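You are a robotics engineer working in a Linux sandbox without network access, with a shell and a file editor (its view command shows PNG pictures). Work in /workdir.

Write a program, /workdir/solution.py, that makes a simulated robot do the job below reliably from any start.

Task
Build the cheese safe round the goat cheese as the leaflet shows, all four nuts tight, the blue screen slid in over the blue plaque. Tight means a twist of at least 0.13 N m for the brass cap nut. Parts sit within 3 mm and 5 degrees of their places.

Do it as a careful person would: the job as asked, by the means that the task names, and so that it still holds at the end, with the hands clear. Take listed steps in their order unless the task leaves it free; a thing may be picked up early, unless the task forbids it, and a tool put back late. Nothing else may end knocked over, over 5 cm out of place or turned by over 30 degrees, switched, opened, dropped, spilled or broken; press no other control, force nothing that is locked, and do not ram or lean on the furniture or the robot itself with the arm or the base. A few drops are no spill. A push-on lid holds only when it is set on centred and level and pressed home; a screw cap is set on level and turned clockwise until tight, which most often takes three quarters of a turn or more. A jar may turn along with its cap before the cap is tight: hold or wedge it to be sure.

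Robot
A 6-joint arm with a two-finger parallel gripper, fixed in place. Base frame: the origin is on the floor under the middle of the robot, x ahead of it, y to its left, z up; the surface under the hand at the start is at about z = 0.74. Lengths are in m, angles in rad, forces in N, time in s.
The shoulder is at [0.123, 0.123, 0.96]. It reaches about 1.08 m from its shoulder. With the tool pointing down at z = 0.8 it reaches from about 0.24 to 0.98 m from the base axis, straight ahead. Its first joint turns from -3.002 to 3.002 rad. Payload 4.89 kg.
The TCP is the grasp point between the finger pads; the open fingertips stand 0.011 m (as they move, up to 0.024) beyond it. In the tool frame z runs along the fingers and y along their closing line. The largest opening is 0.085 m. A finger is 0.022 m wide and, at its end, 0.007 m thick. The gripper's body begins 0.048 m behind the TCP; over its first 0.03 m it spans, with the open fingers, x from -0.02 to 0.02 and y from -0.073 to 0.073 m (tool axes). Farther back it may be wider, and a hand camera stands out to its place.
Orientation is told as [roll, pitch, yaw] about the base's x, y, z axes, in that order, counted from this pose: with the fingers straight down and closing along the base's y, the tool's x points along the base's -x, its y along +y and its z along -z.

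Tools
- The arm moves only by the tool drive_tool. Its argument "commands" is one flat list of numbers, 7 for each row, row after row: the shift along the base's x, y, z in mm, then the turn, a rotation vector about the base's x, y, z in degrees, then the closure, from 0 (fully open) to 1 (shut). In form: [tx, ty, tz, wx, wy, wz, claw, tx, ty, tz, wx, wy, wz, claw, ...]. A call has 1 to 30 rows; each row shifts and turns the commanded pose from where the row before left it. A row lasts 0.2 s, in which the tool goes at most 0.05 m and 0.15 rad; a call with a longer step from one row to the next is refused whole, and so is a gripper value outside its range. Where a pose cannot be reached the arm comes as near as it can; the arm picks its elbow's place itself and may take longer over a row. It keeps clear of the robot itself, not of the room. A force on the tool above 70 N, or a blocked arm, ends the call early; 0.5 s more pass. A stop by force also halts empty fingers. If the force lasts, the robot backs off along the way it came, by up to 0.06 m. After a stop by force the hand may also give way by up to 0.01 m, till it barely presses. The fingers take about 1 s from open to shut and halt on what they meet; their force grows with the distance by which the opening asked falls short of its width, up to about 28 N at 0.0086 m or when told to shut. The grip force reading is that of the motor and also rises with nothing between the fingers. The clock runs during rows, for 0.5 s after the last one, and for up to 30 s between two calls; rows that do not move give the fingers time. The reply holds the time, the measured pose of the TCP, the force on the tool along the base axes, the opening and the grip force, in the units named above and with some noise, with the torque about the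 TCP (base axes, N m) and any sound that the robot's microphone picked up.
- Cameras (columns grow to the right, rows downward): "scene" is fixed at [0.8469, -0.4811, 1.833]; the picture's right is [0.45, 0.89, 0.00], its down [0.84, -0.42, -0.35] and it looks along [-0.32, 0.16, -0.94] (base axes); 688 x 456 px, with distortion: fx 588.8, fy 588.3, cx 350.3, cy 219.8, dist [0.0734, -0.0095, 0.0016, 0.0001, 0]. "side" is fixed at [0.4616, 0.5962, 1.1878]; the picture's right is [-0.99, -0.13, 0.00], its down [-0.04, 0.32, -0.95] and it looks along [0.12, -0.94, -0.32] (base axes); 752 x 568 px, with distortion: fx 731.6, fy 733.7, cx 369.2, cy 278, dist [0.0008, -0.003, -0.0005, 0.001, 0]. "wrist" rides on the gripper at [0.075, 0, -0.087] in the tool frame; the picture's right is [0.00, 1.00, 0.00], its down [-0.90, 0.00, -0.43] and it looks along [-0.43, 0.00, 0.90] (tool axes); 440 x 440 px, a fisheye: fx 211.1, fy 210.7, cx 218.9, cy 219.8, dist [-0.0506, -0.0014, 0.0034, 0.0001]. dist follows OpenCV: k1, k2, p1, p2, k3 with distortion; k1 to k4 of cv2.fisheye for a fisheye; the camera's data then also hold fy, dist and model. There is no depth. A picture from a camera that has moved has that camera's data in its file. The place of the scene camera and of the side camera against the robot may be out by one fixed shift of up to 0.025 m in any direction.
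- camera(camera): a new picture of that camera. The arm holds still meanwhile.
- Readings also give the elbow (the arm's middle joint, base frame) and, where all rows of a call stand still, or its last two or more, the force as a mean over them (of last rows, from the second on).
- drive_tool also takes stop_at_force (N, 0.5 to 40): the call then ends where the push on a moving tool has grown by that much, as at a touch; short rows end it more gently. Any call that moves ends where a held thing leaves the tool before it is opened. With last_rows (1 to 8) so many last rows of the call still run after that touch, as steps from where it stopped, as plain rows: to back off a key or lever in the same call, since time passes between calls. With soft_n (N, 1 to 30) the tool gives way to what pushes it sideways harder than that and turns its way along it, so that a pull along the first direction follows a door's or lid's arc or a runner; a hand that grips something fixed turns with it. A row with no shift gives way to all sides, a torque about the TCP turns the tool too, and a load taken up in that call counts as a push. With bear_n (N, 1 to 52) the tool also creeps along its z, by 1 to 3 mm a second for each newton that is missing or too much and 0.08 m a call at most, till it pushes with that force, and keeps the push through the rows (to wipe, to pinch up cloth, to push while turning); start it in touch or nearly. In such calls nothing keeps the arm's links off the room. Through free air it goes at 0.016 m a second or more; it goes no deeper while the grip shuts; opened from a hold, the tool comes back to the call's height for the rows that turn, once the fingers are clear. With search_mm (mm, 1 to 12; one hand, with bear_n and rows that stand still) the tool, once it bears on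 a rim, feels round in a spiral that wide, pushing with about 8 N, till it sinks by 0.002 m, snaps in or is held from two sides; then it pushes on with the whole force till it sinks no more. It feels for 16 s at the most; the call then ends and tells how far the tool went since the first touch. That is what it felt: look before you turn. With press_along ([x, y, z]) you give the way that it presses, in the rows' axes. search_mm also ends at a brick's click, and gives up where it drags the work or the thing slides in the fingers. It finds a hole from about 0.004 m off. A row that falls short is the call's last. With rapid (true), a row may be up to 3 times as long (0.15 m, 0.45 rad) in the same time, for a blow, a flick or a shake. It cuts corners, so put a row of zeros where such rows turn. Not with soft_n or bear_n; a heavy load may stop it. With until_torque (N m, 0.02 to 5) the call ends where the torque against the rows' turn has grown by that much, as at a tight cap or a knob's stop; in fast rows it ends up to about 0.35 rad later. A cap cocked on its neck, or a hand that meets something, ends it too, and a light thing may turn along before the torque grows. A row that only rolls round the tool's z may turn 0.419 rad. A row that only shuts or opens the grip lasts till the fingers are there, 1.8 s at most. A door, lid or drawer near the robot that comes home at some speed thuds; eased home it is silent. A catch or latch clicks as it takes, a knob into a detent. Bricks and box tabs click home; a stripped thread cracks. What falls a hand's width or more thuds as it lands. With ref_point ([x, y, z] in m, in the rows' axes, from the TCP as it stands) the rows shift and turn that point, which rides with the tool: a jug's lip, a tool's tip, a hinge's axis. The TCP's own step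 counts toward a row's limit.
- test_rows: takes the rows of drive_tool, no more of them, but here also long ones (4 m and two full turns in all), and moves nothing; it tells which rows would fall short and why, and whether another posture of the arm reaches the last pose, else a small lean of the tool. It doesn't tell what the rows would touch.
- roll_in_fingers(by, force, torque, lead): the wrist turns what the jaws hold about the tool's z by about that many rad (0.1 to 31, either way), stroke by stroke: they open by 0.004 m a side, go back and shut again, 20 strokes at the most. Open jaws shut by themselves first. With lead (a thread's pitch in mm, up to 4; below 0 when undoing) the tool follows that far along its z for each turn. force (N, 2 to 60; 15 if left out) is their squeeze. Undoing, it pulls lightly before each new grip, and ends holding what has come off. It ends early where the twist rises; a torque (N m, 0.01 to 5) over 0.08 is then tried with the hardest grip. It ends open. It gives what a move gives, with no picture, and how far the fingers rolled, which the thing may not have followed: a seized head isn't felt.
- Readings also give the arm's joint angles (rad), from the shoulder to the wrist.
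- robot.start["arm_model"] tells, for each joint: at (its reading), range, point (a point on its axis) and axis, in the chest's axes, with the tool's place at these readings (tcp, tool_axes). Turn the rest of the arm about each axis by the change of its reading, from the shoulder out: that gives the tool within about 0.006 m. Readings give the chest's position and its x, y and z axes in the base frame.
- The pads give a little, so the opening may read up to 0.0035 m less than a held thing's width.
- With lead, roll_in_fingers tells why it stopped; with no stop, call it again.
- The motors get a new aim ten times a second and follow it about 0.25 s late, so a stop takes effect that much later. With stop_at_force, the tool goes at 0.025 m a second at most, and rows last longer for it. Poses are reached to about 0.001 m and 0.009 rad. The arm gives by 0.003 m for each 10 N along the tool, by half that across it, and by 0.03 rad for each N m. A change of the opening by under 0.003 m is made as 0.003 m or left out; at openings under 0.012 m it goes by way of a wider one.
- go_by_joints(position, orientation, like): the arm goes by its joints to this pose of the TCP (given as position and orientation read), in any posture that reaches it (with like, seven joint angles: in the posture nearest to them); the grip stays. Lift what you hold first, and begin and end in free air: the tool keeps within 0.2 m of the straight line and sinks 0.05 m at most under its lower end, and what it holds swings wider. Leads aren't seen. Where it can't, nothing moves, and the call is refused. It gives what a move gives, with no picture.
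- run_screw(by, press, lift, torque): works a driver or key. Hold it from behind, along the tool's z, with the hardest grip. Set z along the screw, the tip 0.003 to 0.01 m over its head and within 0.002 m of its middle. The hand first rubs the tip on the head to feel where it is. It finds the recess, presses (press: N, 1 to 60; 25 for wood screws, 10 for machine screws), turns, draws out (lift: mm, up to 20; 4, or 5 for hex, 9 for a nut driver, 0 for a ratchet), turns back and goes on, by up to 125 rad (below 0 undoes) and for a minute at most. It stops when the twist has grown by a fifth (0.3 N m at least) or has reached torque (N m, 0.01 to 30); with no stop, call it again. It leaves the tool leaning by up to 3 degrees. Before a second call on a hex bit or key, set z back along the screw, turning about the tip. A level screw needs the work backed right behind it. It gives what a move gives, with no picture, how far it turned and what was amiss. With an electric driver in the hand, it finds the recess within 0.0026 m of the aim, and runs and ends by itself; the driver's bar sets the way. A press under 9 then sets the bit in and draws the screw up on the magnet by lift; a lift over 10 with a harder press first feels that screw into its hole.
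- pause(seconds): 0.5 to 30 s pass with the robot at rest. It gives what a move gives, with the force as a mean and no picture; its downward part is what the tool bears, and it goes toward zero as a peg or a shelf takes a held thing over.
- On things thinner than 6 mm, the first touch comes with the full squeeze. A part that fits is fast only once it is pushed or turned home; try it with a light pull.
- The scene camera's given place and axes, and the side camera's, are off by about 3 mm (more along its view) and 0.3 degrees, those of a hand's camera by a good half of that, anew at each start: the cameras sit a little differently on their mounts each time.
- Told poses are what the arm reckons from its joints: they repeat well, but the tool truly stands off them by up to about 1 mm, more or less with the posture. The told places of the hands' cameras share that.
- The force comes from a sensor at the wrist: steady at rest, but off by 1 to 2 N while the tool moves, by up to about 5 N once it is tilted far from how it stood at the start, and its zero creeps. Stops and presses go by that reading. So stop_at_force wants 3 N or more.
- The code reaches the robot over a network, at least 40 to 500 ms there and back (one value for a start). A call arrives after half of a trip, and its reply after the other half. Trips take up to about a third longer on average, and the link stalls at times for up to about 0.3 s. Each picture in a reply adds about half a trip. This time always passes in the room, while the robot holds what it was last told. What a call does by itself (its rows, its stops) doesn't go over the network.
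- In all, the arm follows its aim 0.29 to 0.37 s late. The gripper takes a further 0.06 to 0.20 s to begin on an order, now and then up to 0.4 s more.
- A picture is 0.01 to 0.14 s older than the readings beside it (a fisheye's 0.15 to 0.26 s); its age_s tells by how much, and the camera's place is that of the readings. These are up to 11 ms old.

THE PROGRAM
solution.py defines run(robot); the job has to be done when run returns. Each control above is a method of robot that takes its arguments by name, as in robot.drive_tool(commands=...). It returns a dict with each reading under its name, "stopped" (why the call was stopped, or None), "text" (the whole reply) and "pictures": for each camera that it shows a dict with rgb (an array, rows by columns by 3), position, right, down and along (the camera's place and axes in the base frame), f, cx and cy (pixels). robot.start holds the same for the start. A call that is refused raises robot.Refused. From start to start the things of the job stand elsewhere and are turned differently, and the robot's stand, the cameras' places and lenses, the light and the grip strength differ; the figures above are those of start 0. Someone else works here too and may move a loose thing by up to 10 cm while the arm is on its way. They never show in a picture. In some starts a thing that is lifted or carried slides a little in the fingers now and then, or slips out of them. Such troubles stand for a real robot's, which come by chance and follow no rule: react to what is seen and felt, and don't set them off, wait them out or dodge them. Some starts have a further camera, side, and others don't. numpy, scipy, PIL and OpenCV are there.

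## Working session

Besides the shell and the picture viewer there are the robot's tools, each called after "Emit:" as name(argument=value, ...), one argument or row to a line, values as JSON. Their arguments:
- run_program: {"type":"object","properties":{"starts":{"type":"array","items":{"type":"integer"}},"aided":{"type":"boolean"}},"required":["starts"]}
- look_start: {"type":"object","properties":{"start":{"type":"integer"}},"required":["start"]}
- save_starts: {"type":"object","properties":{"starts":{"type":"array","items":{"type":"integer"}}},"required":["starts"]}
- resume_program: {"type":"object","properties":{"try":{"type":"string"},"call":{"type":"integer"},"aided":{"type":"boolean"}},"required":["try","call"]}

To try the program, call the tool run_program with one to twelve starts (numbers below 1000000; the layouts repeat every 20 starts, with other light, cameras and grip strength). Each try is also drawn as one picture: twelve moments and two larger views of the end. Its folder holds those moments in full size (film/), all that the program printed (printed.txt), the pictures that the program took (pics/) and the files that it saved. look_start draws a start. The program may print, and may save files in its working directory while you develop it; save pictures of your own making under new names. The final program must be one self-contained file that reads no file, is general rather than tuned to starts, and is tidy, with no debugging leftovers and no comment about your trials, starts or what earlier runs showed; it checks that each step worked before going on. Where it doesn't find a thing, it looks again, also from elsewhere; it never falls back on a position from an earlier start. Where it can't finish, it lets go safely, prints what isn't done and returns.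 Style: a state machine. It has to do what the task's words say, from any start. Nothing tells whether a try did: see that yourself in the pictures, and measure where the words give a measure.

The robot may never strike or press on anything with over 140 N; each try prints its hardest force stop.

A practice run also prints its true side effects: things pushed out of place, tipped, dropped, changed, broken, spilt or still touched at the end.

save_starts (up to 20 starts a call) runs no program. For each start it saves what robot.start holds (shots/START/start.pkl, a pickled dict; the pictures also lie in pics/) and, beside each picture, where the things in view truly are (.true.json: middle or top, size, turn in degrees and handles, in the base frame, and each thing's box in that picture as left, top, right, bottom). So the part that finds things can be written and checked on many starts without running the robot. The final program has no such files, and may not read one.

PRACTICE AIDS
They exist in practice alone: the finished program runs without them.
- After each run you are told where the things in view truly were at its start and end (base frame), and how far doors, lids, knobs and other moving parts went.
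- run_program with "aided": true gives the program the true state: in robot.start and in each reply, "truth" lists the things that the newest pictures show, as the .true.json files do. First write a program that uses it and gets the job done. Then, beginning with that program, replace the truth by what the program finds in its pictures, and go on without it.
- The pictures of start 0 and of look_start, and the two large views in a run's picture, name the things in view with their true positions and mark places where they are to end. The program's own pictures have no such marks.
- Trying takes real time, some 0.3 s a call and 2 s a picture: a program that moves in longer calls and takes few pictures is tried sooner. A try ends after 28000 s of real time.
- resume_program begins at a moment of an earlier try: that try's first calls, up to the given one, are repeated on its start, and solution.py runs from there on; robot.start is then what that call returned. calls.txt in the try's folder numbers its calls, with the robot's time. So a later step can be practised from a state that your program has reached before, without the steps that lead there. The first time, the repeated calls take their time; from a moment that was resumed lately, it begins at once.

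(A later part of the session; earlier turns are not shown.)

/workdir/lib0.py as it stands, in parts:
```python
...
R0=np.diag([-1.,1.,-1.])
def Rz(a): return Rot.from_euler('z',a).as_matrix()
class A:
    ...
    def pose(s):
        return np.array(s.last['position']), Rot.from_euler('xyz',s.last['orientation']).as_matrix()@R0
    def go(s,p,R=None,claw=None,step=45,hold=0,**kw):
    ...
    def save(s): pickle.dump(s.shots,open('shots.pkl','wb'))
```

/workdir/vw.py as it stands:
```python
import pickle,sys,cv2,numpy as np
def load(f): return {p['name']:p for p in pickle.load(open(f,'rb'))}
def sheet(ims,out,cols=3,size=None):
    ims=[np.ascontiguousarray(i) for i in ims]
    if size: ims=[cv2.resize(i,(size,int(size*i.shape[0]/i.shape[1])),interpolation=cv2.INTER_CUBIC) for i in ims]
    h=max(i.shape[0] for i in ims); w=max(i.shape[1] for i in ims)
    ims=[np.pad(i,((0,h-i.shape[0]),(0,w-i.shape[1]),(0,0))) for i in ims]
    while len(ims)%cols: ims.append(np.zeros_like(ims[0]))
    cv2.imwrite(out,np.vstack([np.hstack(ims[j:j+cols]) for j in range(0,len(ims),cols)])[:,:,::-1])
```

View /workdir/v/a.png

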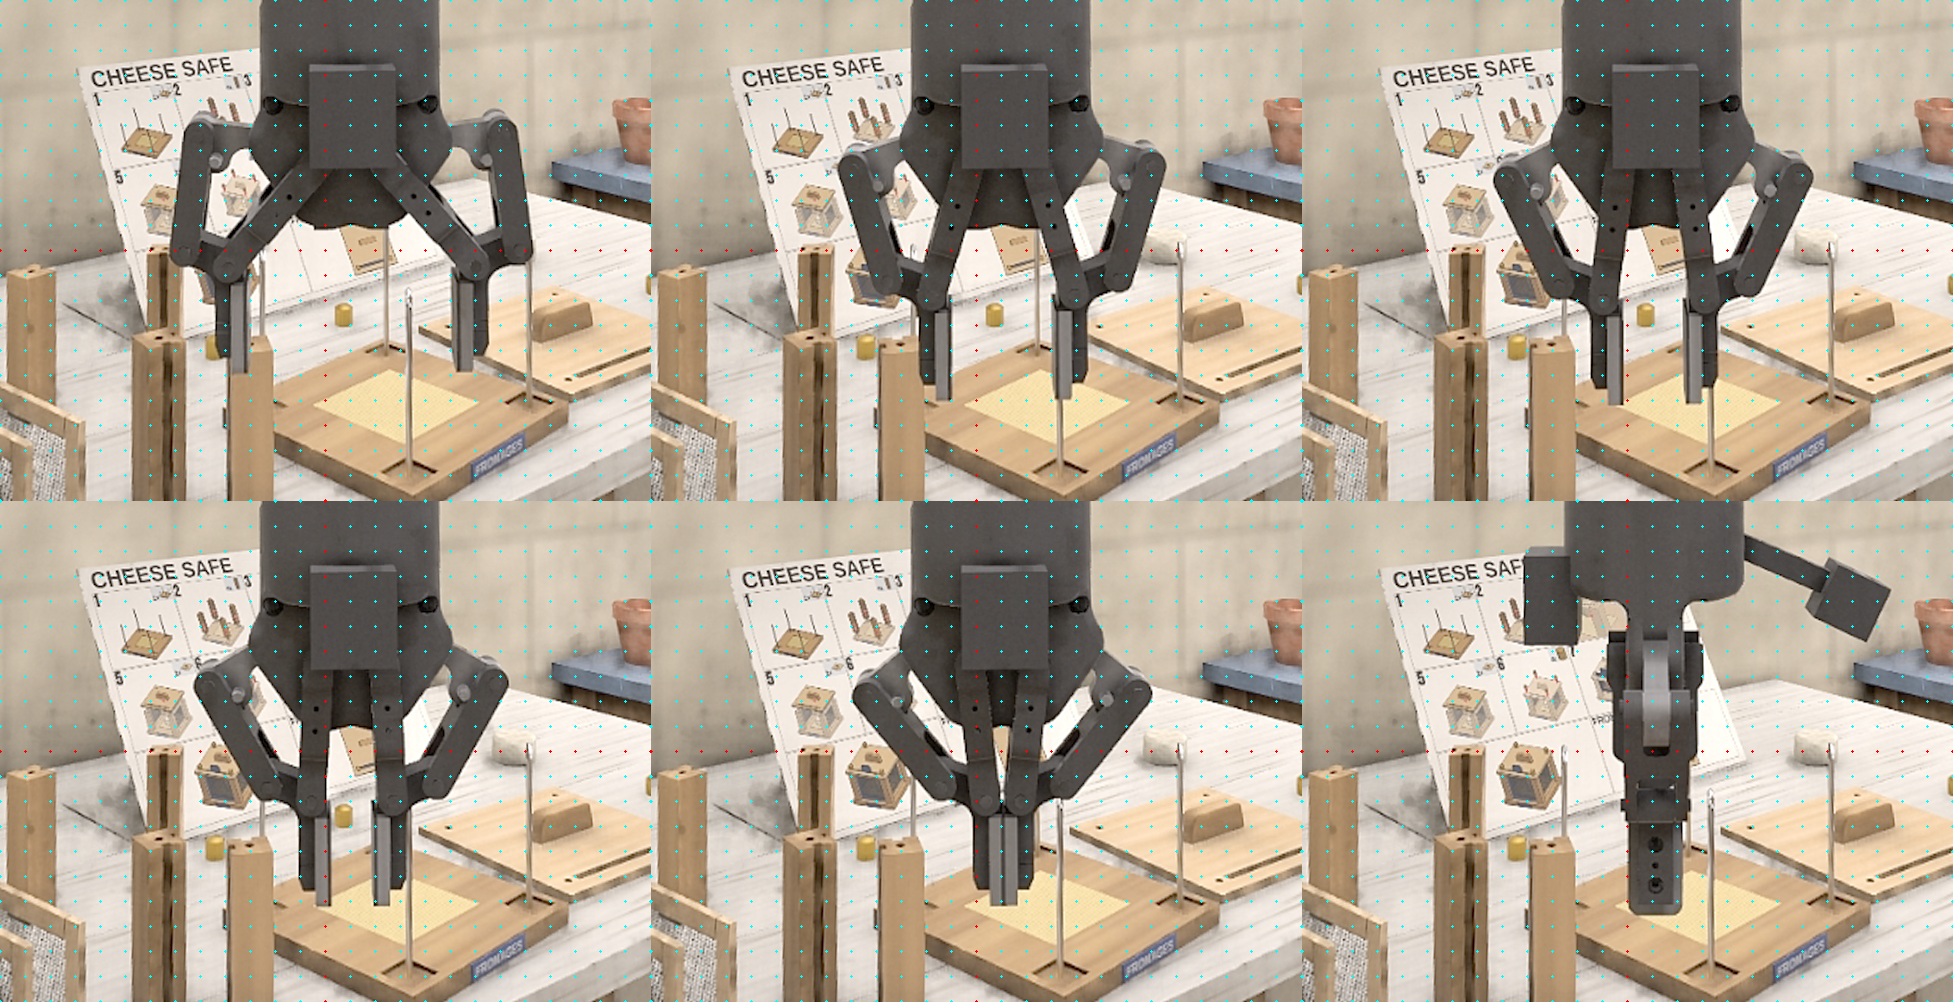

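View /workdir/v/b.png

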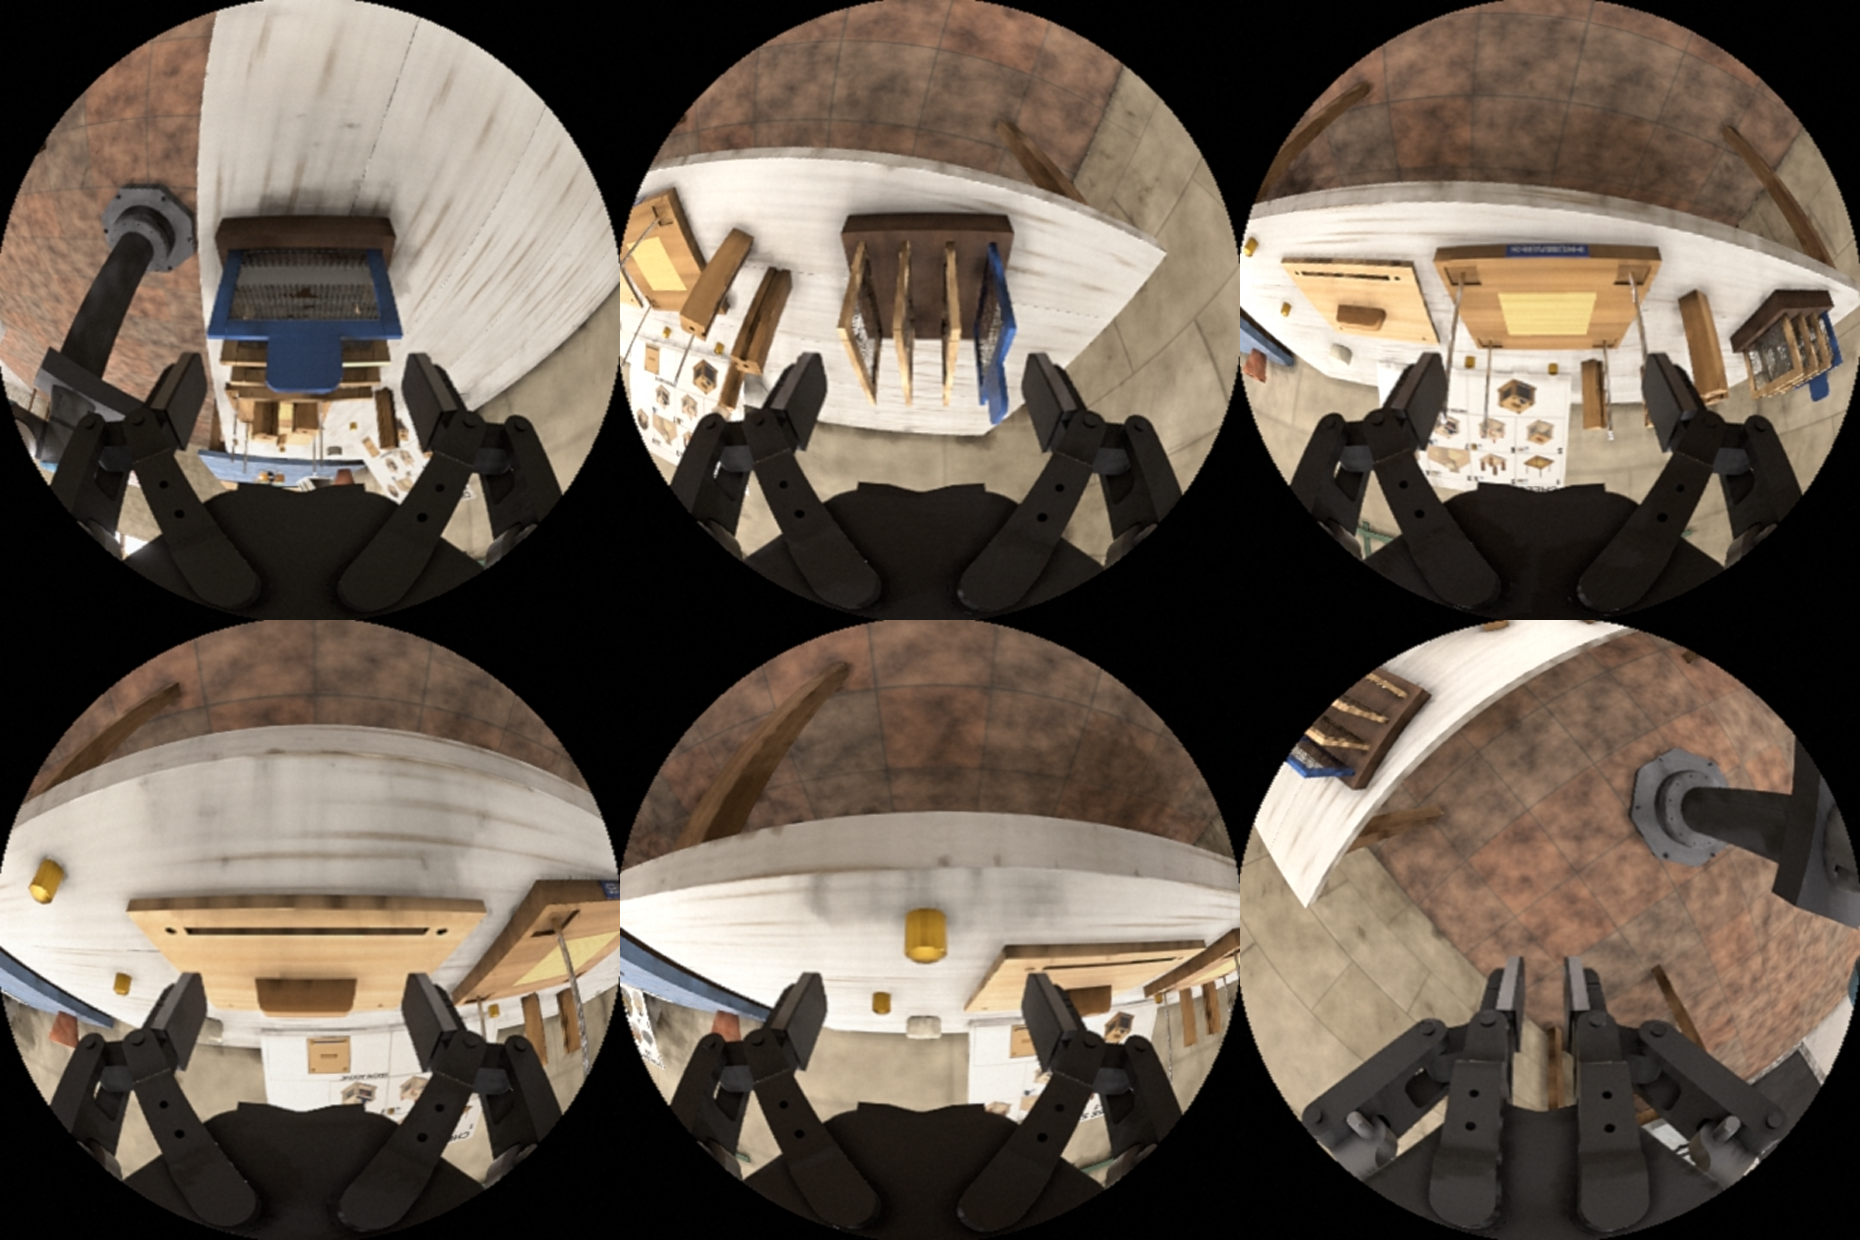

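```bash
cd /workdir; cat lib0.py > solution.py; cat >> solution.py <<'E'
def run(robot):
    a=A(robot)
    seen=[]
    def note(T):
        for x in T:
            if not any(x['name']==y['name'] and np.linalg.norm(np.subtract(x['centre'],y['centre']))<0.003 for y in seen): seen.append(x)
    note(robot.start['truth'])
    get=lambda n:[x for x in seen if x['name']==n]
    def pic(n,c='wrist'):
        p=a.pic(n,c); p['width']=a.last['gripper_width']; p['pose']=(a.last['position'],a.last['orientation'],a.last['joint angles']); note(p['read']['truth'])
    p0,_=a.pose(); b=np.array(get('cheese safe base')[0]['centre']); by=get('cheese safe base')[0]['yaw']
    a.go([p0[0],p0[1],1.12],Rz(np.arctan2(p0[1],p0[0]))@R0,hold=1); pic('first'); pic('scene','scene')
    br=np.arctan2(b[1],b[0]); rad=np.clip(np.hypot(b[0],b[1])+0.1,0.55,0.72)
    order=[-1,0,1] if np.arctan2(p0[1],p0[0])<br else [1,0,-1]
    for k in order:
        t=br+k*0.55
        a.go([rad*np.cos(t),rad*np.sin(t),1.12],Rz(t)@R0,hold=1); pic('survey%d'%(k+1))
    y0=np.radians((by-np.degrees(br)+45)%90-45)+br
    a.go([b[0],b[1],1.06],Rz(y0)@R0,hold=1); pic('calhigh')
    j1=a.last['joint angles'][0]
    for k in range(4):
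        a.go([b[0],b[1],0.93],Rz(j1+np.radians(-135+90*k))@R0,hold=1); pic('cal%d'%k)
    def look(name,c,z,yaw,off=0.0):
        R=Rz(yaw)@R0
        p=np.array([c[0],c[1],z])+R[:,0]*off
        q,_=a.pose()
        if q[2]<0.95: a.go([q[0],q[1],0.96])
        a.go([p[0],p[1],max(z,0.96)],R)
        if z<0.96: a.go(p,R)
        pic(name)
    near=lambda y,c:np.radians((y-np.degrees(np.arctan2(c[1],c[0]))+45)%90-45)+np.arctan2(c[1],c[0])
    for k,p in enumerate(get('grooved post')[:4]):
        look('post%d'%k,p['centre'],0.93,near(p['yaw'],p['centre']),-0.03)
    f=get('fly screen'); c=np.mean([x['centre'] for x in f],0)
    look('rack',c,0.96,near(f[0]['yaw'],c),-0.03)
    p=get('slotted roof board')[0]; look('roof',p['centre'],0.93,near(p['yaw'],p['centre']),-0.03)
    p=get('dry goat cheese')[0]; look('cheese',p['centre'],0.86,np.arctan2(p['centre'][1],p['centre'][0]),-0.03)
    for k,p in enumerate(get('brass cap nut')[:2]):
        look('nut%d'%k,p['centre'],0.92,np.arctan2(p['centre'][1],p['centre'][0]),-0.03)
    a.go([b[0],b[1],1.0])
    for k in range(12):
        a.last=robot.drive_tool(commands=[0,0,-3 if k%6<3 else 3,0,0,0,0]+[0]*7); print(a.last['position'],a.last['orientation'])
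    a.save()
E
```

```text
(no output)
```

Emit:
run_program(
  starts=[0,1,2,3,4,5,6,7,8,9],
  aided=true,
)

```text
start 0: the program ran to its end; ended at 97 s after 66 calls; force stops 0; side effects: none; picture: runs/004_start0/film.png
truly, at the start (base frame, m): cheese safe base middle [0.534, -0.334, 0.817], turned -126.0 degrees; grooved post middle [0.751, -0.394, 0.802], turned 8.0 degrees; grooved post middle [0.63, -0.18, 0.802], turned -70.0 degrees; grooved post middle [0.849, -0.318, 0.802], turned -121.0 degrees; grooved post middle [0.698, -0.185, 0.802], turned 131.0 degrees; fly screen middle [0.765, -0.085, 0.805], turned -33.0 degrees; fly screen middle [0.785, -0.053, 0.805], turned -33.0 degrees; fly screen middle [0.806, -0.021, 0.805], turned -33.0 degrees; blue sliding screen middle [0.827, 0.011, 0.824], turned -33.0 degrees; slotted roof board middle [0.38, -0.537, 0.758], turned -136.0 degrees; dry goat cheese middle [0.417, -0.797, 0.756], turned 143.0 degrees; brass cap nut middle [0.264, -0.693, 0.751], turned -140.0 degrees; brass cap nut middle [0.719, -0.459, 0.751], turned 135.0 degrees; brass cap nut middle [0.179, -0.54, 0.751], turned 160.0 degrees; brass cap nut middle [0.604, -0.558, 0.751], turned -9.0 degrees; screen holder middle [0.796, -0.037, 0.756], turned -123.0 degrees
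truly, at the end (base frame, m): cheese safe base middle [0.534, -0.334, 0.817], turned -126.0 degrees; grooved post middle [0.751, -0.394, 0.802], turned 8.0 degrees; grooved post middle [0.63, -0.18, 0.802], turned -70.0 degrees; grooved post middle [0.849, -0.318, 0.802], turned -121.0 degrees; grooved post middle [0.698, -0.185, 0.802], turned 131.0 degrees; fly screen middle [0.765, -0.085, 0.805], turned -33.0 degrees; fly screen middle [0.785, -0.053, 0.805], turned -33.0 degrees; fly screen middle [0.806, -0.021, 0.805], turned -33.0 degrees; blue sliding screen middle [0.827, 0.011, 0.824], turned -33.0 degrees; slotted roof board middle [0.38, -0.537, 0.758], turned -136.0 degrees; dry goat cheese middle [0.417, -0.797, 0.756], turned 143.0 degrees; brass cap nut middle [0.264, -0.693, 0.751], turned -140.0 degrees; brass cap nut middle [0.719, -0.459, 0.751], turned 135.0 degrees; brass cap nut middle [0.179, -0.54, 0.751], turned 160.0 degrees; brass cap nut middle [0.604, -0.558, 0.751], turned -9.0 degrees; leaflet middle [0.714, -0.679, 0.873], turned -132.0 degrees
[0.5347, -0.3342, 0.9967] [0.005, -0.004, -0.565]
[0.5344, -0.3348, 0.9941] [0.005, -0.004, -0.565]
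[0.5343, -0.3347, 0.9911] [0.005, -0.004, -0.565]
[0.5343, -0.3347, 0.9941] [0.005, -0.004, -0.565]
[0.5343, -0.3346, 0.9972] [0.005, -0.004, -0.565]
[0.5342, -0.3347, 0.9998] [0.005, -0.004, -0.565]
[0.5342, -0.3345, 0.9969] [0.005, -0.004, -0.565]
[0.5345, -0.3346, 0.9939] [0.005, -0.004, -0.565]
[0.5343, -0.3347, 0.991] [0.005, -0.004, -0.565]
[0.5342, -0.3348, 0.994] [0.005, -0.004, -0.565]
[0.5342, -0.3346, 0.9972] [0.005, -0.004, -0.565]
[0.5342, -0.3346, 1.0001] [0.005, -0.004, -0.565]

start 1: the program ran to its end; ended at 79 s after 66 calls; force stops 0; side effects: none; picture: runs/004_start1/film.png
truly, at the start (base frame, m): cheese safe base middle [0.349, -0.443, 0.817], turned 46.0 degrees; grooved post middle [0.51, -0.504, 0.802], turned 166.0 degrees; grooved post middle [0.552, -0.371, 0.802], turned -170.0 degrees; grooved post middle [0.464, -0.355, 0.802], turned -139.0 degrees; grooved post middle [0.528, -0.427, 0.802], turned -55.0 degrees; fly screen middle [0.664, -0.262, 0.805], turned -38.0 degrees; fly screen middle [0.687, -0.232, 0.805], turned -38.0 degrees; fly screen middle [0.711, -0.202, 0.805], turned -38.0 degrees; blue sliding screen middle [0.734, -0.172, 0.824], turned -38.0 degrees; slotted roof board middle [0.212, -0.676, 0.758], turned -140.0 degrees; dry goat cheese middle [0.101, -0.803, 0.756], turned 118.0 degrees; brass cap nut middle [0.452, -0.566, 0.751], turned -47.0 degrees; brass cap nut middle [0.481, -0.593, 0.751], turned -178.0 degrees; brass cap nut middle [0.378, -0.858, 0.751], turned -69.0 degrees; brass cap nut middle [0.048, -0.635, 0.751], turned 114.0 degrees; screen holder middle [0.699, -0.217, 0.756], turned -128.0 degrees
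truly, at the end (base frame, m): cheese safe base middle [0.349, -0.443, 0.817], turned 46.0 degrees; grooved post middle [0.51, -0.504, 0.802], turned 166.0 degrees; grooved post middle [0.552, -0.371, 0.802], turned -170.0 degrees; grooved post middle [0.464, -0.355, 0.802], turned -139.0 degrees; grooved post middle [0.528, -0.427, 0.802], turned -55.0 degrees; fly screen middle [0.664, -0.262, 0.805], turned -38.0 degrees; fly screen middle [0.687, -0.232, 0.805], turned -38.0 degrees; fly screen middle [0.711, -0.202, 0.805], turned -38.0 degrees; blue sliding screen middle [0.734, -0.172, 0.824], turned -38.0 degrees; slotted roof board middle [0.212, -0.676, 0.758], turned -140.0 degrees; dry goat cheese middle [0.101, -0.803, 0.756], turned 118.0 degrees; brass cap nut middle [0.452, -0.566, 0.751], turned -47.0 degrees; brass cap nut middle [0.481, -0.593, 0.751], turned -178.0 degrees; brass cap nut middle [0.378, -0.858, 0.751], turned -69.0 degrees; brass cap nut middle [0.048, -0.635, 0.751], turned 114.0 degrees; leaflet middle [0.63, -0.717, 0.873], turned -141.0 degrees
[0.3492, -0.4425, 0.9968] [0.003, 0.0, -0.885]
[0.3494, -0.4424, 0.994] [0.003, 0.0, -0.885]
[0.3495, -0.4426, 0.9911] [0.003, 0.0, -0.885]
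[0.3493, -0.4424, 0.9931] [0.003, 0.0, -0.885]
[0.3487, -0.4429, 0.9964] [0.003, 0.0, -0.885]
[0.3489, -0.443, 0.9993] [0.003, 0.0, -0.885]
[0.3488, -0.4429, 0.996] [0.003, 0.0, -0.885]
[0.3486, -0.4428, 0.994] [0.003, 0.0, -0.885]
[0.3489, -0.4431, 0.9907] [0.003, 0.0, -0.885]
[0.3487, -0.4429, 0.994] [0.003, 0.0, -0.885]
[0.3491, -0.4426, 0.996] [0.003, 0.0, -0.885]
[0.3489, -0.4428, 0.9992] [0.003, 0.0, -0.885]

start 2: the program ran to its end; ended at 83 s after 66 calls; force stops 0; side effects: none; picture: runs/004_start2/film.png
truly, at the start (base frame, m): cheese safe base middle [0.448, -0.315, 0.817], turned -38.0 degrees; grooved post middle [0.647, -0.507, 0.802], turned 162.0 degrees; grooved post middle [0.619, -0.213, 0.802], turned 159.0 degrees; grooved post middle [0.671, -0.444, 0.802], turned 56.0 degrees; grooved post middle [0.516, -0.159, 0.802], turned 50.0 degrees; fly screen middle [0.696, -0.154, 0.805], turned -31.0 degrees; fly screen middle [0.716, -0.121, 0.805], turned -31.0 degrees; fly screen middle [0.735, -0.088, 0.805], turned -31.0 degrees; blue sliding screen middle [0.755, -0.056, 0.824], turned -31.0 degrees; slotted roof board middle [0.258, -0.547, 0.758], turned -120.0 degrees; dry goat cheese middle [0.134, -0.705, 0.756], turned 38.0 degrees; brass cap nut middle [0.397, -0.733, 0.751], turned -51.0 degrees; brass cap nut middle [0.5, -0.529, 0.751], turned -57.0 degrees; brass cap nut middle [0.083, -0.634, 0.751], turned -117.0 degrees; brass cap nut middle [0.512, -0.64, 0.751], turned 55.0 degrees
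truly, at the end (base frame, m): cheese safe base middle [0.448, -0.315, 0.817], turned -38.0 degrees; grooved post middle [0.647, -0.507, 0.802], turned 162.0 degrees; grooved post middle [0.619, -0.213, 0.802], turned 159.0 degrees; grooved post middle [0.671, -0.444, 0.802], turned 56.0 degrees; grooved post middle [0.516, -0.159, 0.802], turned 50.0 degrees; fly screen middle [0.696, -0.154, 0.805], turned -31.0 degrees; fly screen middle [0.716, -0.121, 0.805], turned -31.0 degrees; fly screen middle [0.735, -0.088, 0.805], turned -31.0 degrees; blue sliding screen middle [0.755, -0.056, 0.824], turned -31.0 degrees; slotted roof board middle [0.258, -0.547, 0.758], turned -120.0 degrees; dry goat cheese middle [0.134, -0.705, 0.756], turned 38.0 degrees; brass cap nut middle [0.397, -0.733, 0.751], turned -51.0 degrees; brass cap nut middle [0.5, -0.529, 0.751], turned -57.0 degrees; brass cap nut middle [0.083, -0.634, 0.751], turned -117.0 degrees; brass cap nut middle [0.512, -0.64, 0.751], turned 55.0 degrees; screen holder middle [0.726, -0.105, 0.756], turned -121.0 degrees
[0.4478, -0.3155, 0.9961] [0.0, 0.0, -0.812]
[0.4477, -0.3155, 0.9931] [0.0, 0.0, -0.812]
[0.4476, -0.3153, 0.9899] [0.0, 0.0, -0.812]
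[0.4476, -0.3154, 0.9932] [0.0, 0.0, -0.812]
[0.4476, -0.3153, 0.9961] [0.0, 0.0, -0.812]
[0.4475, -0.3153, 0.9992] [0.0, 0.0, -0.812]
[0.4476, -0.3156, 0.996] [0.0, 0.0, -0.812]
[0.4476, -0.3154, 0.9929] [0.0, 0.0, -0.812]
[0.4476, -0.3155, 0.9899] [0.0, 0.0, -0.812]
[0.4475, -0.3155, 0.9933] [0.0, 0.0, -0.812]
[0.4476, -0.3155, 0.9963] [0.0, 0.0, -0.812]
[0.4475, -0.3153, 0.9994] [0.0, 0.0, -0.812]

start 3: the program ran to its end; ended at 86 s after 66 calls; force stops 0; side effects: none; picture: runs/004_start3/film.png
truly, at the start (base frame, m): cheese safe base middle [0.481, -0.004, 0.817], turned -93.0 degrees; grooved post middle [0.673, -0.045, 0.802], turned 141.0 degrees; grooved post middle [0.555, 0.239, 0.802], turned -99.0 degrees; grooved post middle [0.522, 0.172, 0.802], turned -6.0 degrees; grooved post middle [0.696, 0.371, 0.802], turned -70.0 degrees; fly screen middle [0.457, 0.301, 0.805], turned 2.0 degrees; fly screen middle [0.456, 0.339, 0.805], turned 2.0 degrees; fly screen middle [0.455, 0.377, 0.805], turned 2.0 degrees; blue sliding screen middle [0.454, 0.415, 0.824], turned 2.0 degrees; slotted roof board middle [0.406, -0.256, 0.758], turned -179.0 degrees; dry goat cheese middle [0.482, -0.462, 0.756], turned -138.0 degrees; brass cap nut middle [0.613, -0.364, 0.751], turned 114.0 degrees; brass cap nut middle [0.631, -0.095, 0.751], turned -140.0 degrees; brass cap nut middle [0.597, -0.235, 0.751], turned -81.0 degrees; brass cap nut middle [0.671, -0.518, 0.751], turned 127.0 degrees; screen holder middle [0.456, 0.358, 0.756], turned -88.0 degrees
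truly, at the end (base frame, m): cheese safe base middle [0.481, -0.004, 0.817], turned -93.0 degrees; grooved post middle [0.673, -0.045, 0.802], turned 141.0 degrees; grooved post middle [0.555, 0.239, 0.802], turned -99.0 degrees; grooved post middle [0.522, 0.172, 0.802], turned -6.0 degrees; grooved post middle [0.696, 0.371, 0.802], turned -70.0 degrees; fly screen middle [0.457, 0.301, 0.805], turned 2.0 degrees; fly screen middle [0.456, 0.339, 0.805], turned 2.0 degrees; fly screen middle [0.455, 0.377, 0.805], turned 2.0 degrees; blue sliding screen middle [0.454, 0.415, 0.824], turned 2.0 degrees; slotted roof board middle [0.406, -0.256, 0.758], turned -179.0 degrees; dry goat cheese middle [0.482, -0.462, 0.756], turned -138.0 degrees; brass cap nut middle [0.613, -0.364, 0.751], turned 114.0 degrees; brass cap nut middle [0.631, -0.095, 0.751], turned -140.0 degrees; brass cap nut middle [0.597, -0.235, 0.751], turned -81.0 degrees; brass cap nut middle [0.671, -0.518, 0.751], turned 127.0 degrees; leaflet middle [0.837, 0.007, 0.873], turned -98.0 degrees
[0.4812, -0.0037, 0.9967] [0.002, -0.004, -0.148]
[0.4813, -0.0035, 0.9947] [0.002, -0.004, -0.148]
[0.4814, -0.0038, 0.9909] [0.002, -0.004, -0.148]
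[0.4815, -0.0037, 0.994] [0.002, -0.004, -0.148]
[0.4812, -0.0035, 0.9972] [0.002, -0.004, -0.148]
[0.4813, -0.0037, 1.0001] [0.002, -0.004, -0.148]
[0.4814, -0.0036, 0.9967] [0.002, -0.004, -0.148]
[0.4814, -0.0035, 0.9937] [0.002, -0.004, -0.148]
[0.4816, -0.0036, 0.9915] [0.002, -0.004, -0.148]
[0.4815, -0.0035, 0.9945] [0.002, -0.004, -0.148]
[0.4814, -0.0037, 0.9968] [0.002, -0.004, -0.148]
[0.4812, -0.0036, 0.9999] [0.002, -0.004, -0.148]

start 4: the program ran to its end; ended at 85 s after 66 calls; force stops 0; side effects: none; picture: runs/004_start4/film.png
truly, at the start (base frame, m): cheese safe base middle [0.428, -0.361, 0.817], turned 47.0 degrees; grooved post middle [0.532, -0.243, 0.802], turned -144.0 degrees; grooved post middle [0.867, -0.093, 0.802], turned 104.0 degrees; grooved post middle [0.709, -0.386, 0.802], turned -96.0 degrees; grooved post middle [0.549, -0.501, 0.802], turned -4.0 degrees; fly screen middle [0.598, -0.168, 0.805], turned -36.0 degrees; fly screen middle [0.62, -0.137, 0.805], turned -36.0 degrees; fly screen middle [0.642, -0.106, 0.805], turned -36.0 degrees; blue sliding screen middle [0.665, -0.075, 0.824], turned -36.0 degrees; slotted roof board middle [0.201, -0.518, 0.758], turned -137.0 degrees; dry goat cheese middle [0.272, -0.695, 0.756], turned -97.0 degrees; brass cap nut middle [0.389, -0.535, 0.751], turned 19.0 degrees; brass cap nut middle [0.478, -0.525, 0.751], turned -46.0 degrees; brass cap nut middle [0.489, -0.601, 0.751], turned 146.0 degrees; brass cap nut middle [0.098, -0.755, 0.751], turned 131.0 degrees; screen holder middle [0.631, -0.122, 0.756], turned -126.0 degrees
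truly, at the end (base frame, m): cheese safe base middle [0.428, -0.361, 0.817], turned 47.0 degrees; grooved post middle [0.532, -0.243, 0.802], turned -144.0 degrees; grooved post middle [0.867, -0.093, 0.802], turned 104.0 degrees; grooved post middle [0.709, -0.386, 0.802], turned -96.0 degrees; grooved post middle [0.549, -0.501, 0.802], turned -4.0 degrees; fly screen middle [0.598, -0.168, 0.805], turned -36.0 degrees; fly screen middle [0.62, -0.137, 0.805], turned -36.0 degrees; fly screen middle [0.642, -0.106, 0.805], turned -36.0 degrees; blue sliding screen middle [0.665, -0.075, 0.824], turned -36.0 degrees; slotted roof board middle [0.201, -0.518, 0.758], turned -137.0 degrees; dry goat cheese middle [0.272, -0.695, 0.756], turned -97.0 degrees; brass cap nut middle [0.389, -0.535, 0.751], turned 19.0 degrees; brass cap nut middle [0.478, -0.525, 0.751], turned -46.0 degrees; brass cap nut middle [0.489, -0.601, 0.751], turned 146.0 degrees; brass cap nut middle [0.098, -0.755, 0.751], turned 131.0 degrees; screen holder middle [0.631, -0.122, 0.756], turned -126.0 degrees
[0.4278, -0.3606, 0.9974] [-0.002, 0.0, -0.829]
[0.4277, -0.3606, 0.9941] [-0.002, -0.002, -0.829]
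[0.4278, -0.3606, 0.9915] [-0.002, -0.002, -0.829]
[0.4279, -0.3605, 0.9945] [-0.002, -0.002, -0.829]
[0.4278, -0.3605, 0.9975] [-0.002, 0.0, -0.829]
[0.4276, -0.3607, 1.0009] [-0.002, -0.002, -0.829]
[0.4279, -0.3605, 0.9976] [-0.002, 0.0, -0.829]
[0.4278, -0.3606, 0.9948] [-0.002, -0.002, -0.829]
[0.4278, -0.3605, 0.9918] [-0.002, -0.002, -0.829]
[0.4279, -0.3607, 0.994] [-0.002, -0.002, -0.829]
[0.4278, -0.3606, 0.9972] [-0.002, 0.0, -0.829]
[0.4277, -0.3603, 1.0003] [-0.002, -0.002, -0.829]

start 5: the program ran to its end; ended at 99 s after 66 calls; force stops 0; side effects: none; picture: runs/004_start5/film.png
truly, at the start (base frame, m): cheese safe base middle [0.507, -0.387, 0.817], turned 131.0 degrees; grooved post middle [0.631, -0.29, 0.802], turned 116.0 degrees; grooved post middle [0.669, -0.499, 0.802], turned -132.0 degrees; grooved post middle [0.883, -0.216, 0.802], turned 47.0 degrees; grooved post middle [0.708, -0.296, 0.802], turned 80.0 degrees; fly screen middle [0.698, -0.16, 0.805], turned -21.0 degrees; fly screen middle [0.711, -0.124, 0.805], turned -21.0 degrees; fly screen middle [0.725, -0.089, 0.805], turned -21.0 degrees; blue sliding screen middle [0.738, -0.053, 0.824], turned -21.0 degrees; slotted roof board middle [0.351, -0.585, 0.758], turned -134.0 degrees; dry goat cheese middle [0.122, -0.713, 0.756], turned 175.0 degrees; brass cap nut middle [0.344, -0.301, 0.751], turned -90.0 degrees; brass cap nut middle [0.556, -0.605, 0.751], turned 113.0 degrees; brass cap nut middle [0.212, -0.524, 0.751], turned -26.0 degrees; brass cap nut middle [0.463, -0.667, 0.751], turned -50.0 degrees; screen holder middle [0.718, -0.106, 0.756], turned -111.0 degrees
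truly, at the end (base frame, m): cheese safe base middle [0.507, -0.387, 0.817], turned 131.0 degrees; grooved post middle [0.631, -0.29, 0.802], turned 116.0 degrees; grooved post middle [0.669, -0.499, 0.802], turned -132.0 degrees; grooved post middle [0.883, -0.216, 0.802], turned 47.0 degrees; grooved post middle [0.708, -0.296, 0.802], turned 80.0 degrees; fly screen middle [0.698, -0.16, 0.805], turned -21.0 degrees; fly screen middle [0.711, -0.124, 0.805], turned -21.0 degrees; fly screen middle [0.725, -0.089, 0.805], turned -21.0 degrees; blue sliding screen middle [0.738, -0.053, 0.824], turned -21.0 degrees; slotted roof board middle [0.351, -0.585, 0.758], turned -134.0 degrees; dry goat cheese middle [0.122, -0.713, 0.756], turned 175.0 degrees; brass cap nut middle [0.344, -0.301, 0.751], turned -90.0 degrees; brass cap nut middle [0.556, -0.605, 0.751], turned 113.0 degrees; brass cap nut middle [0.212, -0.524, 0.751], turned -26.0 degrees; brass cap nut middle [0.463, -0.667, 0.751], turned -50.0 degrees; leaflet middle [0.769, -0.591, 0.873], turned -134.0 degrees
[0.5071, -0.387, 0.9972] [-0.002, -0.005, -0.831]
[0.5071, -0.387, 0.9942] [-0.002, -0.005, -0.831]
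[0.507, -0.3869, 0.9908] [-0.002, -0.005, -0.831]
[0.5071, -0.3866, 0.9941] [-0.002, -0.005, -0.831]
[0.507, -0.3868, 0.9972] [-0.002, -0.005, -0.831]
[0.5069, -0.3868, 1.0001] [-0.002, -0.005, -0.831]
[0.5071, -0.3872, 0.997] [-0.002, -0.005, -0.831]
[0.507, -0.3869, 0.9942] [-0.002, -0.005, -0.831]
[0.5071, -0.3869, 0.991] [-0.002, -0.005, -0.831]
[0.5072, -0.3869, 0.9941] [-0.002, -0.005, -0.831]
[0.5071, -0.3868, 0.9971] [-0.002, -0.005, -0.831]
[0.5071, -0.3868, 1.0001] [-0.002, -0.005, -0.831]

start 6: the program ran to its end; ended at 81 s after 65 calls; force stops 0; side effects: none; picture: runs/004_start6/film.png
truly, at the start (base frame, m): cheese safe base middle [0.337, -0.4, 0.817], turned -62.0 degrees; grooved post middle [0.402, -0.224, 0.802], turned 26.0 degrees; grooved post middle [0.644, -0.332, 0.802], turned -149.0 degrees; grooved post middle [0.492, -0.303, 0.802], turned 73.0 degrees; grooved post middle [0.617, -0.403, 0.802], turned -124.0 degrees; fly screen middle [0.568, -0.238, 0.805], turned -46.0 degrees; fly screen middle [0.595, -0.212, 0.805], turned -46.0 degrees; fly screen middle [0.622, -0.185, 0.805], turned -46.0 degrees; blue sliding screen middle [0.65, -0.159, 0.824], turned -46.0 degrees; slotted roof board middle [0.173, -0.625, 0.758], turned 137.0 degrees; dry goat cheese middle [0.288, -0.896, 0.756], turned 160.0 degrees; brass cap nut middle [0.472, -0.615, 0.751], turned -65.0 degrees; brass cap nut middle [0.565, -0.482, 0.751], turned 140.0 degrees; brass cap nut middle [0.364, -0.678, 0.751], turned 145.0 degrees; brass cap nut middle [0.042, -0.733, 0.751], turned -27.0 degrees; screen holder middle [0.609, -0.199, 0.756], turned -136.0 degrees
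truly, at the end (base frame, m): cheese safe base middle [0.337, -0.4, 0.817], turned -62.0 degrees; grooved post middle [0.402, -0.224, 0.802], turned 26.0 degrees; grooved post middle [0.644, -0.332, 0.802], turned -149.0 degrees; grooved post middle [0.492, -0.303, 0.802], turned 73.0 degrees; grooved post middle [0.617, -0.403, 0.802], turned -124.0 degrees; fly screen middle [0.568, -0.238, 0.805], turned -46.0 degrees; fly screen middle [0.595, -0.212, 0.805], turned -46.0 degrees; fly screen middle [0.622, -0.185, 0.805], turned -46.0 degrees; blue sliding screen middle [0.65, -0.159, 0.824], turned -46.0 degrees; slotted roof board middle [0.173, -0.625, 0.758], turned 137.0 degrees; dry goat cheese middle [0.288, -0.896, 0.756], turned 160.0 degrees; brass cap nut middle [0.472, -0.615, 0.751], turned -65.0 degrees; brass cap nut middle [0.565, -0.482, 0.751], turned 140.0 degrees; brass cap nut middle [0.364, -0.678, 0.751], turned 145.0 degrees; brass cap nut middle [0.042, -0.733, 0.751], turned -27.0 degrees; screen holder middle [0.609, -0.199, 0.756], turned -136.0 degrees
[0.3359, -0.4001, 0.997] [-0.004, 0.0, -0.7]
[0.3359, -0.4001, 0.9942] [-0.004, 0.0, -0.7]
[0.3357, -0.3999, 0.9911] [-0.004, 0.0, -0.7]
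[0.336, -0.4001, 0.9941] [-0.004, 0.0, -0.7]
[0.3358, -0.4, 0.9972] [-0.004, 0.0, -0.7]
[0.3361, -0.4, 1.0004] [-0.004, 0.0, -0.7]
[0.3358, -0.3999, 0.9975] [-0.004, 0.0, -0.7]
[0.3357, -0.4, 0.9944] [-0.004, 0.0, -0.7]
[0.336, -0.3999, 0.991] [-0.004, 0.0, -0.7]
[0.3357, -0.3999, 0.9943] [-0.004, 0.0, -0.7]
[0.3359, -0.3998, 0.9973] [-0.004, 0.0, -0.7]
[0.336, -0.3997, 1.0002] [-0.004, 0.0, -0.7]

start 7: the program ran to its end; ended at 83 s after 66 calls; force stops 0; side effects: none; picture: runs/004_start7/film.png
truly, at the start (base frame, m): cheese safe base middle [0.492, -0.486, 0.817], turned -133.0 degrees; grooved post middle [0.791, -0.463, 0.802], turned 154.0 degrees; grooved post middle [0.608, -0.3, 0.802], turned -72.0 degrees; grooved post middle [0.618, -0.621, 0.802], turned 125.0 degrees; grooved post middle [0.662, -0.376, 0.802], turned 70.0 degrees; fly screen middle [0.706, -0.211, 0.805], turned -66.0 degrees; fly screen middle [0.74, -0.196, 0.805], turned -66.0 degrees; fly screen middle [0.775, -0.18, 0.805], turned -66.0 degrees; blue sliding screen middle [0.81, -0.165, 0.824], turned -66.0 degrees; slotted roof board middle [0.287, -0.676, 0.758], turned -141.0 degrees; dry goat cheese middle [0.157, -0.831, 0.756], turned 121.0 degrees; brass cap nut middle [0.644, -0.58, 0.751], turned -121.0 degrees; brass cap nut middle [0.57, -0.657, 0.751], turned 98.0 degrees; brass cap nut middle [0.398, -0.786, 0.751], turned 44.0 degrees; brass cap nut middle [0.503, -0.714, 0.751], turned 31.0 degrees; screen holder middle [0.758, -0.188, 0.756], turned -156.0 degrees
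truly, at the end (base frame, m): cheese safe base middle [0.492, -0.486, 0.817], turned -133.0 degrees; grooved post middle [0.791, -0.463, 0.802], turned 154.0 degrees; grooved post middle [0.608, -0.3, 0.802], turned -72.0 degrees; grooved post middle [0.618, -0.621, 0.802], turned 125.0 degrees; grooved post middle [0.662, -0.376, 0.802], turned 70.0 degrees; fly screen middle [0.706, -0.211, 0.805], turned -66.0 degrees; fly screen middle [0.74, -0.196, 0.805], turned -66.0 degrees; fly screen middle [0.775, -0.18, 0.805], turned -66.0 degrees; blue sliding screen middle [0.81, -0.165, 0.824], turned -66.0 degrees; slotted roof board middle [0.287, -0.676, 0.758], turned -141.0 degrees; dry goat cheese middle [0.157, -0.831, 0.756], turned 121.0 degrees; brass cap nut middle [0.644, -0.58, 0.751], turned -121.0 degrees; brass cap nut middle [0.57, -0.657, 0.751], turned 98.0 degrees; brass cap nut middle [0.398, -0.786, 0.751], turned 44.0 degrees; brass cap nut middle [0.503, -0.714, 0.751], turned 31.0 degrees; leaflet middle [0.73, -0.745, 0.873], turned -129.0 degrees
[0.4918, -0.4866, 0.9968] [0.002, 0.003, -0.859]
[0.4917, -0.4868, 0.9936] [0.002, 0.003, -0.859]
[0.4917, -0.4868, 0.9906] [0.002, 0.003, -0.859]
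[0.4918, -0.4868, 0.9938] [0.002, 0.003, -0.859]
[0.4916, -0.4868, 0.9967] [0.002, 0.003, -0.859]
[0.4916, -0.4865, 0.9999] [0.002, 0.003, -0.859]
[0.4918, -0.4868, 0.9969] [0.002, 0.003, -0.859]
[0.4917, -0.4865, 0.9937] [0.002, 0.003, -0.859]
[0.4915, -0.4867, 0.9906] [0.002, 0.003, -0.859]
[0.4917, -0.4867, 0.9937] [0.002, 0.003, -0.859]
[0.4921, -0.4857, 0.9969] [0.002, 0.003, -0.859]
[0.4918, -0.4862, 0.9996] [0.002, 0.003, -0.859]

start 8: the program ran to its end; ended at 102 s after 66 calls; force stops 0; side effects: none; picture: runs/004_start8/film.png
truly, at the start (base frame, m): cheese safe base middle [0.432, 0.106, 0.817], turned -97.0 degrees; grooved post middle [0.362, -0.064, 0.802], turned 83.0 degrees; grooved post middle [0.611, 0.184, 0.802], turned 41.0 degrees; grooved post middle [0.641, 0.039, 0.802], turned -51.0 degrees; grooved post middle [0.456, 0.493, 0.802], turned -129.0 degrees; fly screen middle [0.547, 0.301, 0.805], turned -11.0 degrees; fly screen middle [0.554, 0.339, 0.805], turned -11.0 degrees; fly screen middle [0.561, 0.376, 0.805], turned -11.0 degrees; blue sliding screen middle [0.568, 0.413, 0.824], turned -11.0 degrees; slotted roof board middle [0.424, -0.264, 0.758], turned -84.0 degrees; dry goat cheese middle [0.383, -0.469, 0.756], turned 46.0 degrees; brass cap nut middle [0.643, -0.443, 0.751], turned -124.0 degrees; brass cap nut middle [0.508, -0.07, 0.751], turned -10.0 degrees; brass cap nut middle [0.563, -0.258, 0.751], turned 91.0 degrees; brass cap nut middle [0.608, -0.282, 0.751], turned 149.0 degrees; leaflet middle [0.834, -0.045, 0.873], turned -95.0 degrees
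truly, at the end (base frame, m): cheese safe base middle [0.432, 0.106, 0.817], turned -97.0 degrees; grooved post middle [0.362, -0.064, 0.802], turned 83.0 degrees; grooved post middle [0.611, 0.184, 0.802], turned 41.0 degrees; grooved post middle [0.641, 0.039, 0.802], turned -51.0 degrees; grooved post middle [0.456, 0.493, 0.802], turned -129.0 degrees; fly screen middle [0.547, 0.301, 0.805], turned -11.0 degrees; fly screen middle [0.554, 0.339, 0.805], turned -11.0 degrees; fly screen middle [0.561, 0.376, 0.805], turned -11.0 degrees; blue sliding screen middle [0.568, 0.413, 0.824], turned -11.0 degrees; slotted roof board middle [0.424, -0.264, 0.758], turned -84.0 degrees; dry goat cheese middle [0.383, -0.469, 0.756], turned 46.0 degrees; brass cap nut middle [0.643, -0.443, 0.751], turned -124.0 degrees; brass cap nut middle [0.508, -0.07, 0.751], turned -10.0 degrees; brass cap nut middle [0.563, -0.258, 0.751], turned 91.0 degrees; brass cap nut middle [0.608, -0.282, 0.751], turned 149.0 degrees; screen holder middle [0.558, 0.357, 0.756], turned -101.0 degrees
[0.4322, 0.1056, 0.9972] [0.007, 0.002, -0.138]
[0.4319, 0.1057, 0.9943] [0.007, 0.002, -0.138]
[0.4319, 0.1057, 0.9913] [0.007, 0.002, -0.138]
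[0.432, 0.1057, 0.9944] [0.007, 0.002, -0.138]
[0.432, 0.1056, 0.9974] [0.007, 0.002, -0.138]
[0.432, 0.1055, 1.0003] [0.007, 0.002, -0.138]
[0.4321, 0.1057, 0.9974] [0.007, 0.002, -0.138]
[0.4319, 0.1057, 0.9943] [0.007, 0.002, -0.138]
[0.4319, 0.1058, 0.9915] [0.007, 0.002, -0.138]
[0.432, 0.1057, 0.9945] [0.007, 0.002, -0.138]
[0.4318, 0.1056, 0.9974] [0.007, 0.002, -0.138]
[0.432, 0.1057, 1.0002] [0.007, 0.002, -0.138]

start 9: the program ran to its end; ended at 103 s after 66 calls; force stops 0; side effects: none; picture: runs/004_start9/film.png
truly, at the start (base frame, m): cheese safe base middle [0.511, -0.375, 0.817], turned -147.0 degrees; grooved post middle [0.615, -0.5, 0.802], turned 15.0 degrees; grooved post middle [0.873, -0.243, 0.802], turned 149.0 degrees; grooved post middle [0.791, -0.326, 0.802], turned 5.0 degrees; grooved post middle [0.577, -0.156, 0.802], turned -151.0 degrees; fly screen middle [0.724, -0.115, 0.805], turned -23.0 degrees; fly screen middle [0.738, -0.08, 0.805], turned -23.0 degrees; fly screen middle [0.753, -0.045, 0.805], turned -23.0 degrees; blue sliding screen middle [0.768, -0.01, 0.824], turned -23.0 degrees; slotted roof board middle [0.326, -0.553, 0.758], turned -130.0 degrees; dry goat cheese middle [0.079, -0.676, 0.756], turned 75.0 degrees; brass cap nut middle [0.668, -0.473, 0.751], turned -103.0 degrees; brass cap nut middle [0.294, -0.752, 0.751], turned -170.0 degrees; brass cap nut middle [0.465, -0.734, 0.751], turned 98.0 degrees; brass cap nut middle [0.154, -0.609, 0.751], turned -30.0 degrees
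truly, at the end (base frame, m): cheese safe base middle [0.511, -0.375, 0.817], turned -147.0 degrees; grooved post middle [0.615, -0.5, 0.802], turned 15.0 degrees; grooved post middle [0.873, -0.243, 0.802], turned 149.0 degrees; grooved post middle [0.791, -0.326, 0.802], turned 5.0 degrees; grooved post middle [0.577, -0.156, 0.802], turned -151.0 degrees; fly screen middle [0.724, -0.115, 0.805], turned -23.0 degrees; fly screen middle [0.738, -0.08, 0.805], turned -23.0 degrees; fly screen middle [0.753, -0.045, 0.805], turned -23.0 degrees; blue sliding screen middle [0.768, -0.01, 0.824], turned -23.0 degrees; slotted roof board middle [0.326, -0.553, 0.758], turned -130.0 degrees; dry goat cheese middle [0.079, -0.676, 0.756], turned 75.0 degrees; brass cap nut middle [0.668, -0.473, 0.751], turned -103.0 degrees; brass cap nut middle [0.294, -0.752, 0.751], turned -170.0 degrees; brass cap nut middle [0.465, -0.734, 0.751], turned 98.0 degrees; brass cap nut middle [0.154, -0.609, 0.751], turned -30.0 degrees; leaflet middle [0.781, -0.611, 0.873], turned -145.0 degrees
[0.5108, -0.3747, 0.9968] [0.002, -0.004, -1.201]
[0.5106, -0.3747, 0.9938] [0.002, -0.004, -1.201]
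[0.5104, -0.3746, 0.9905] [0.002, -0.004, -1.201]
[0.5105, -0.3746, 0.9938] [0.002, -0.004, -1.201]
[0.5107, -0.3747, 0.9969] [0.002, -0.004, -1.201]
[0.5105, -0.3747, 0.9999] [0.002, -0.004, -1.201]
[0.5106, -0.3747, 0.9966] [0.002, -0.004, -1.201]
[0.5105, -0.3746, 0.9936] [0.002, -0.004, -1.201]
[0.5106, -0.3747, 0.991] [0.002, -0.004, -1.201]
[0.5104, -0.3746, 0.994] [0.002, -0.004, -1.201]
[0.5105, -0.3745, 0.9969] [0.002, -0.004, -1.201]
[0.5105, -0.3745, 0.9999] [0.002, -0.004, -1.201]
```

```bash
cd /workdir; python3 -c "
from vw import *
ims=[]
for s,n in [(1,'survey0'),(3,'survey1'),(4,'survey2'),(6,'survey0'),(7,'post2'),(8,'rack'),(9,'cheese'),(5,'cal1')]:
    ims.append(load(f'runs/004_start{s}/shots.pkl')[n]['rgb'])
sheet(ims,'v/a.png',4)
import json
print([x for x in json.load(open('shots/8/pics/000_scene.true.json'))['things']+json.load(open('shots/8/pics/000_side.true.json'))['things'] if x['name']=='leaflet'][0])
"
```

```text
{'name': 'leaflet', 'centre': [0.834, -0.045, 0.873], 'size': [0.42, 0.193, 0.265], 'yaw': -95.0, 'tilt': 0, 'foot_top_z': [0.74, 1.005], 'box': [243, -19, 486, 86]}
```

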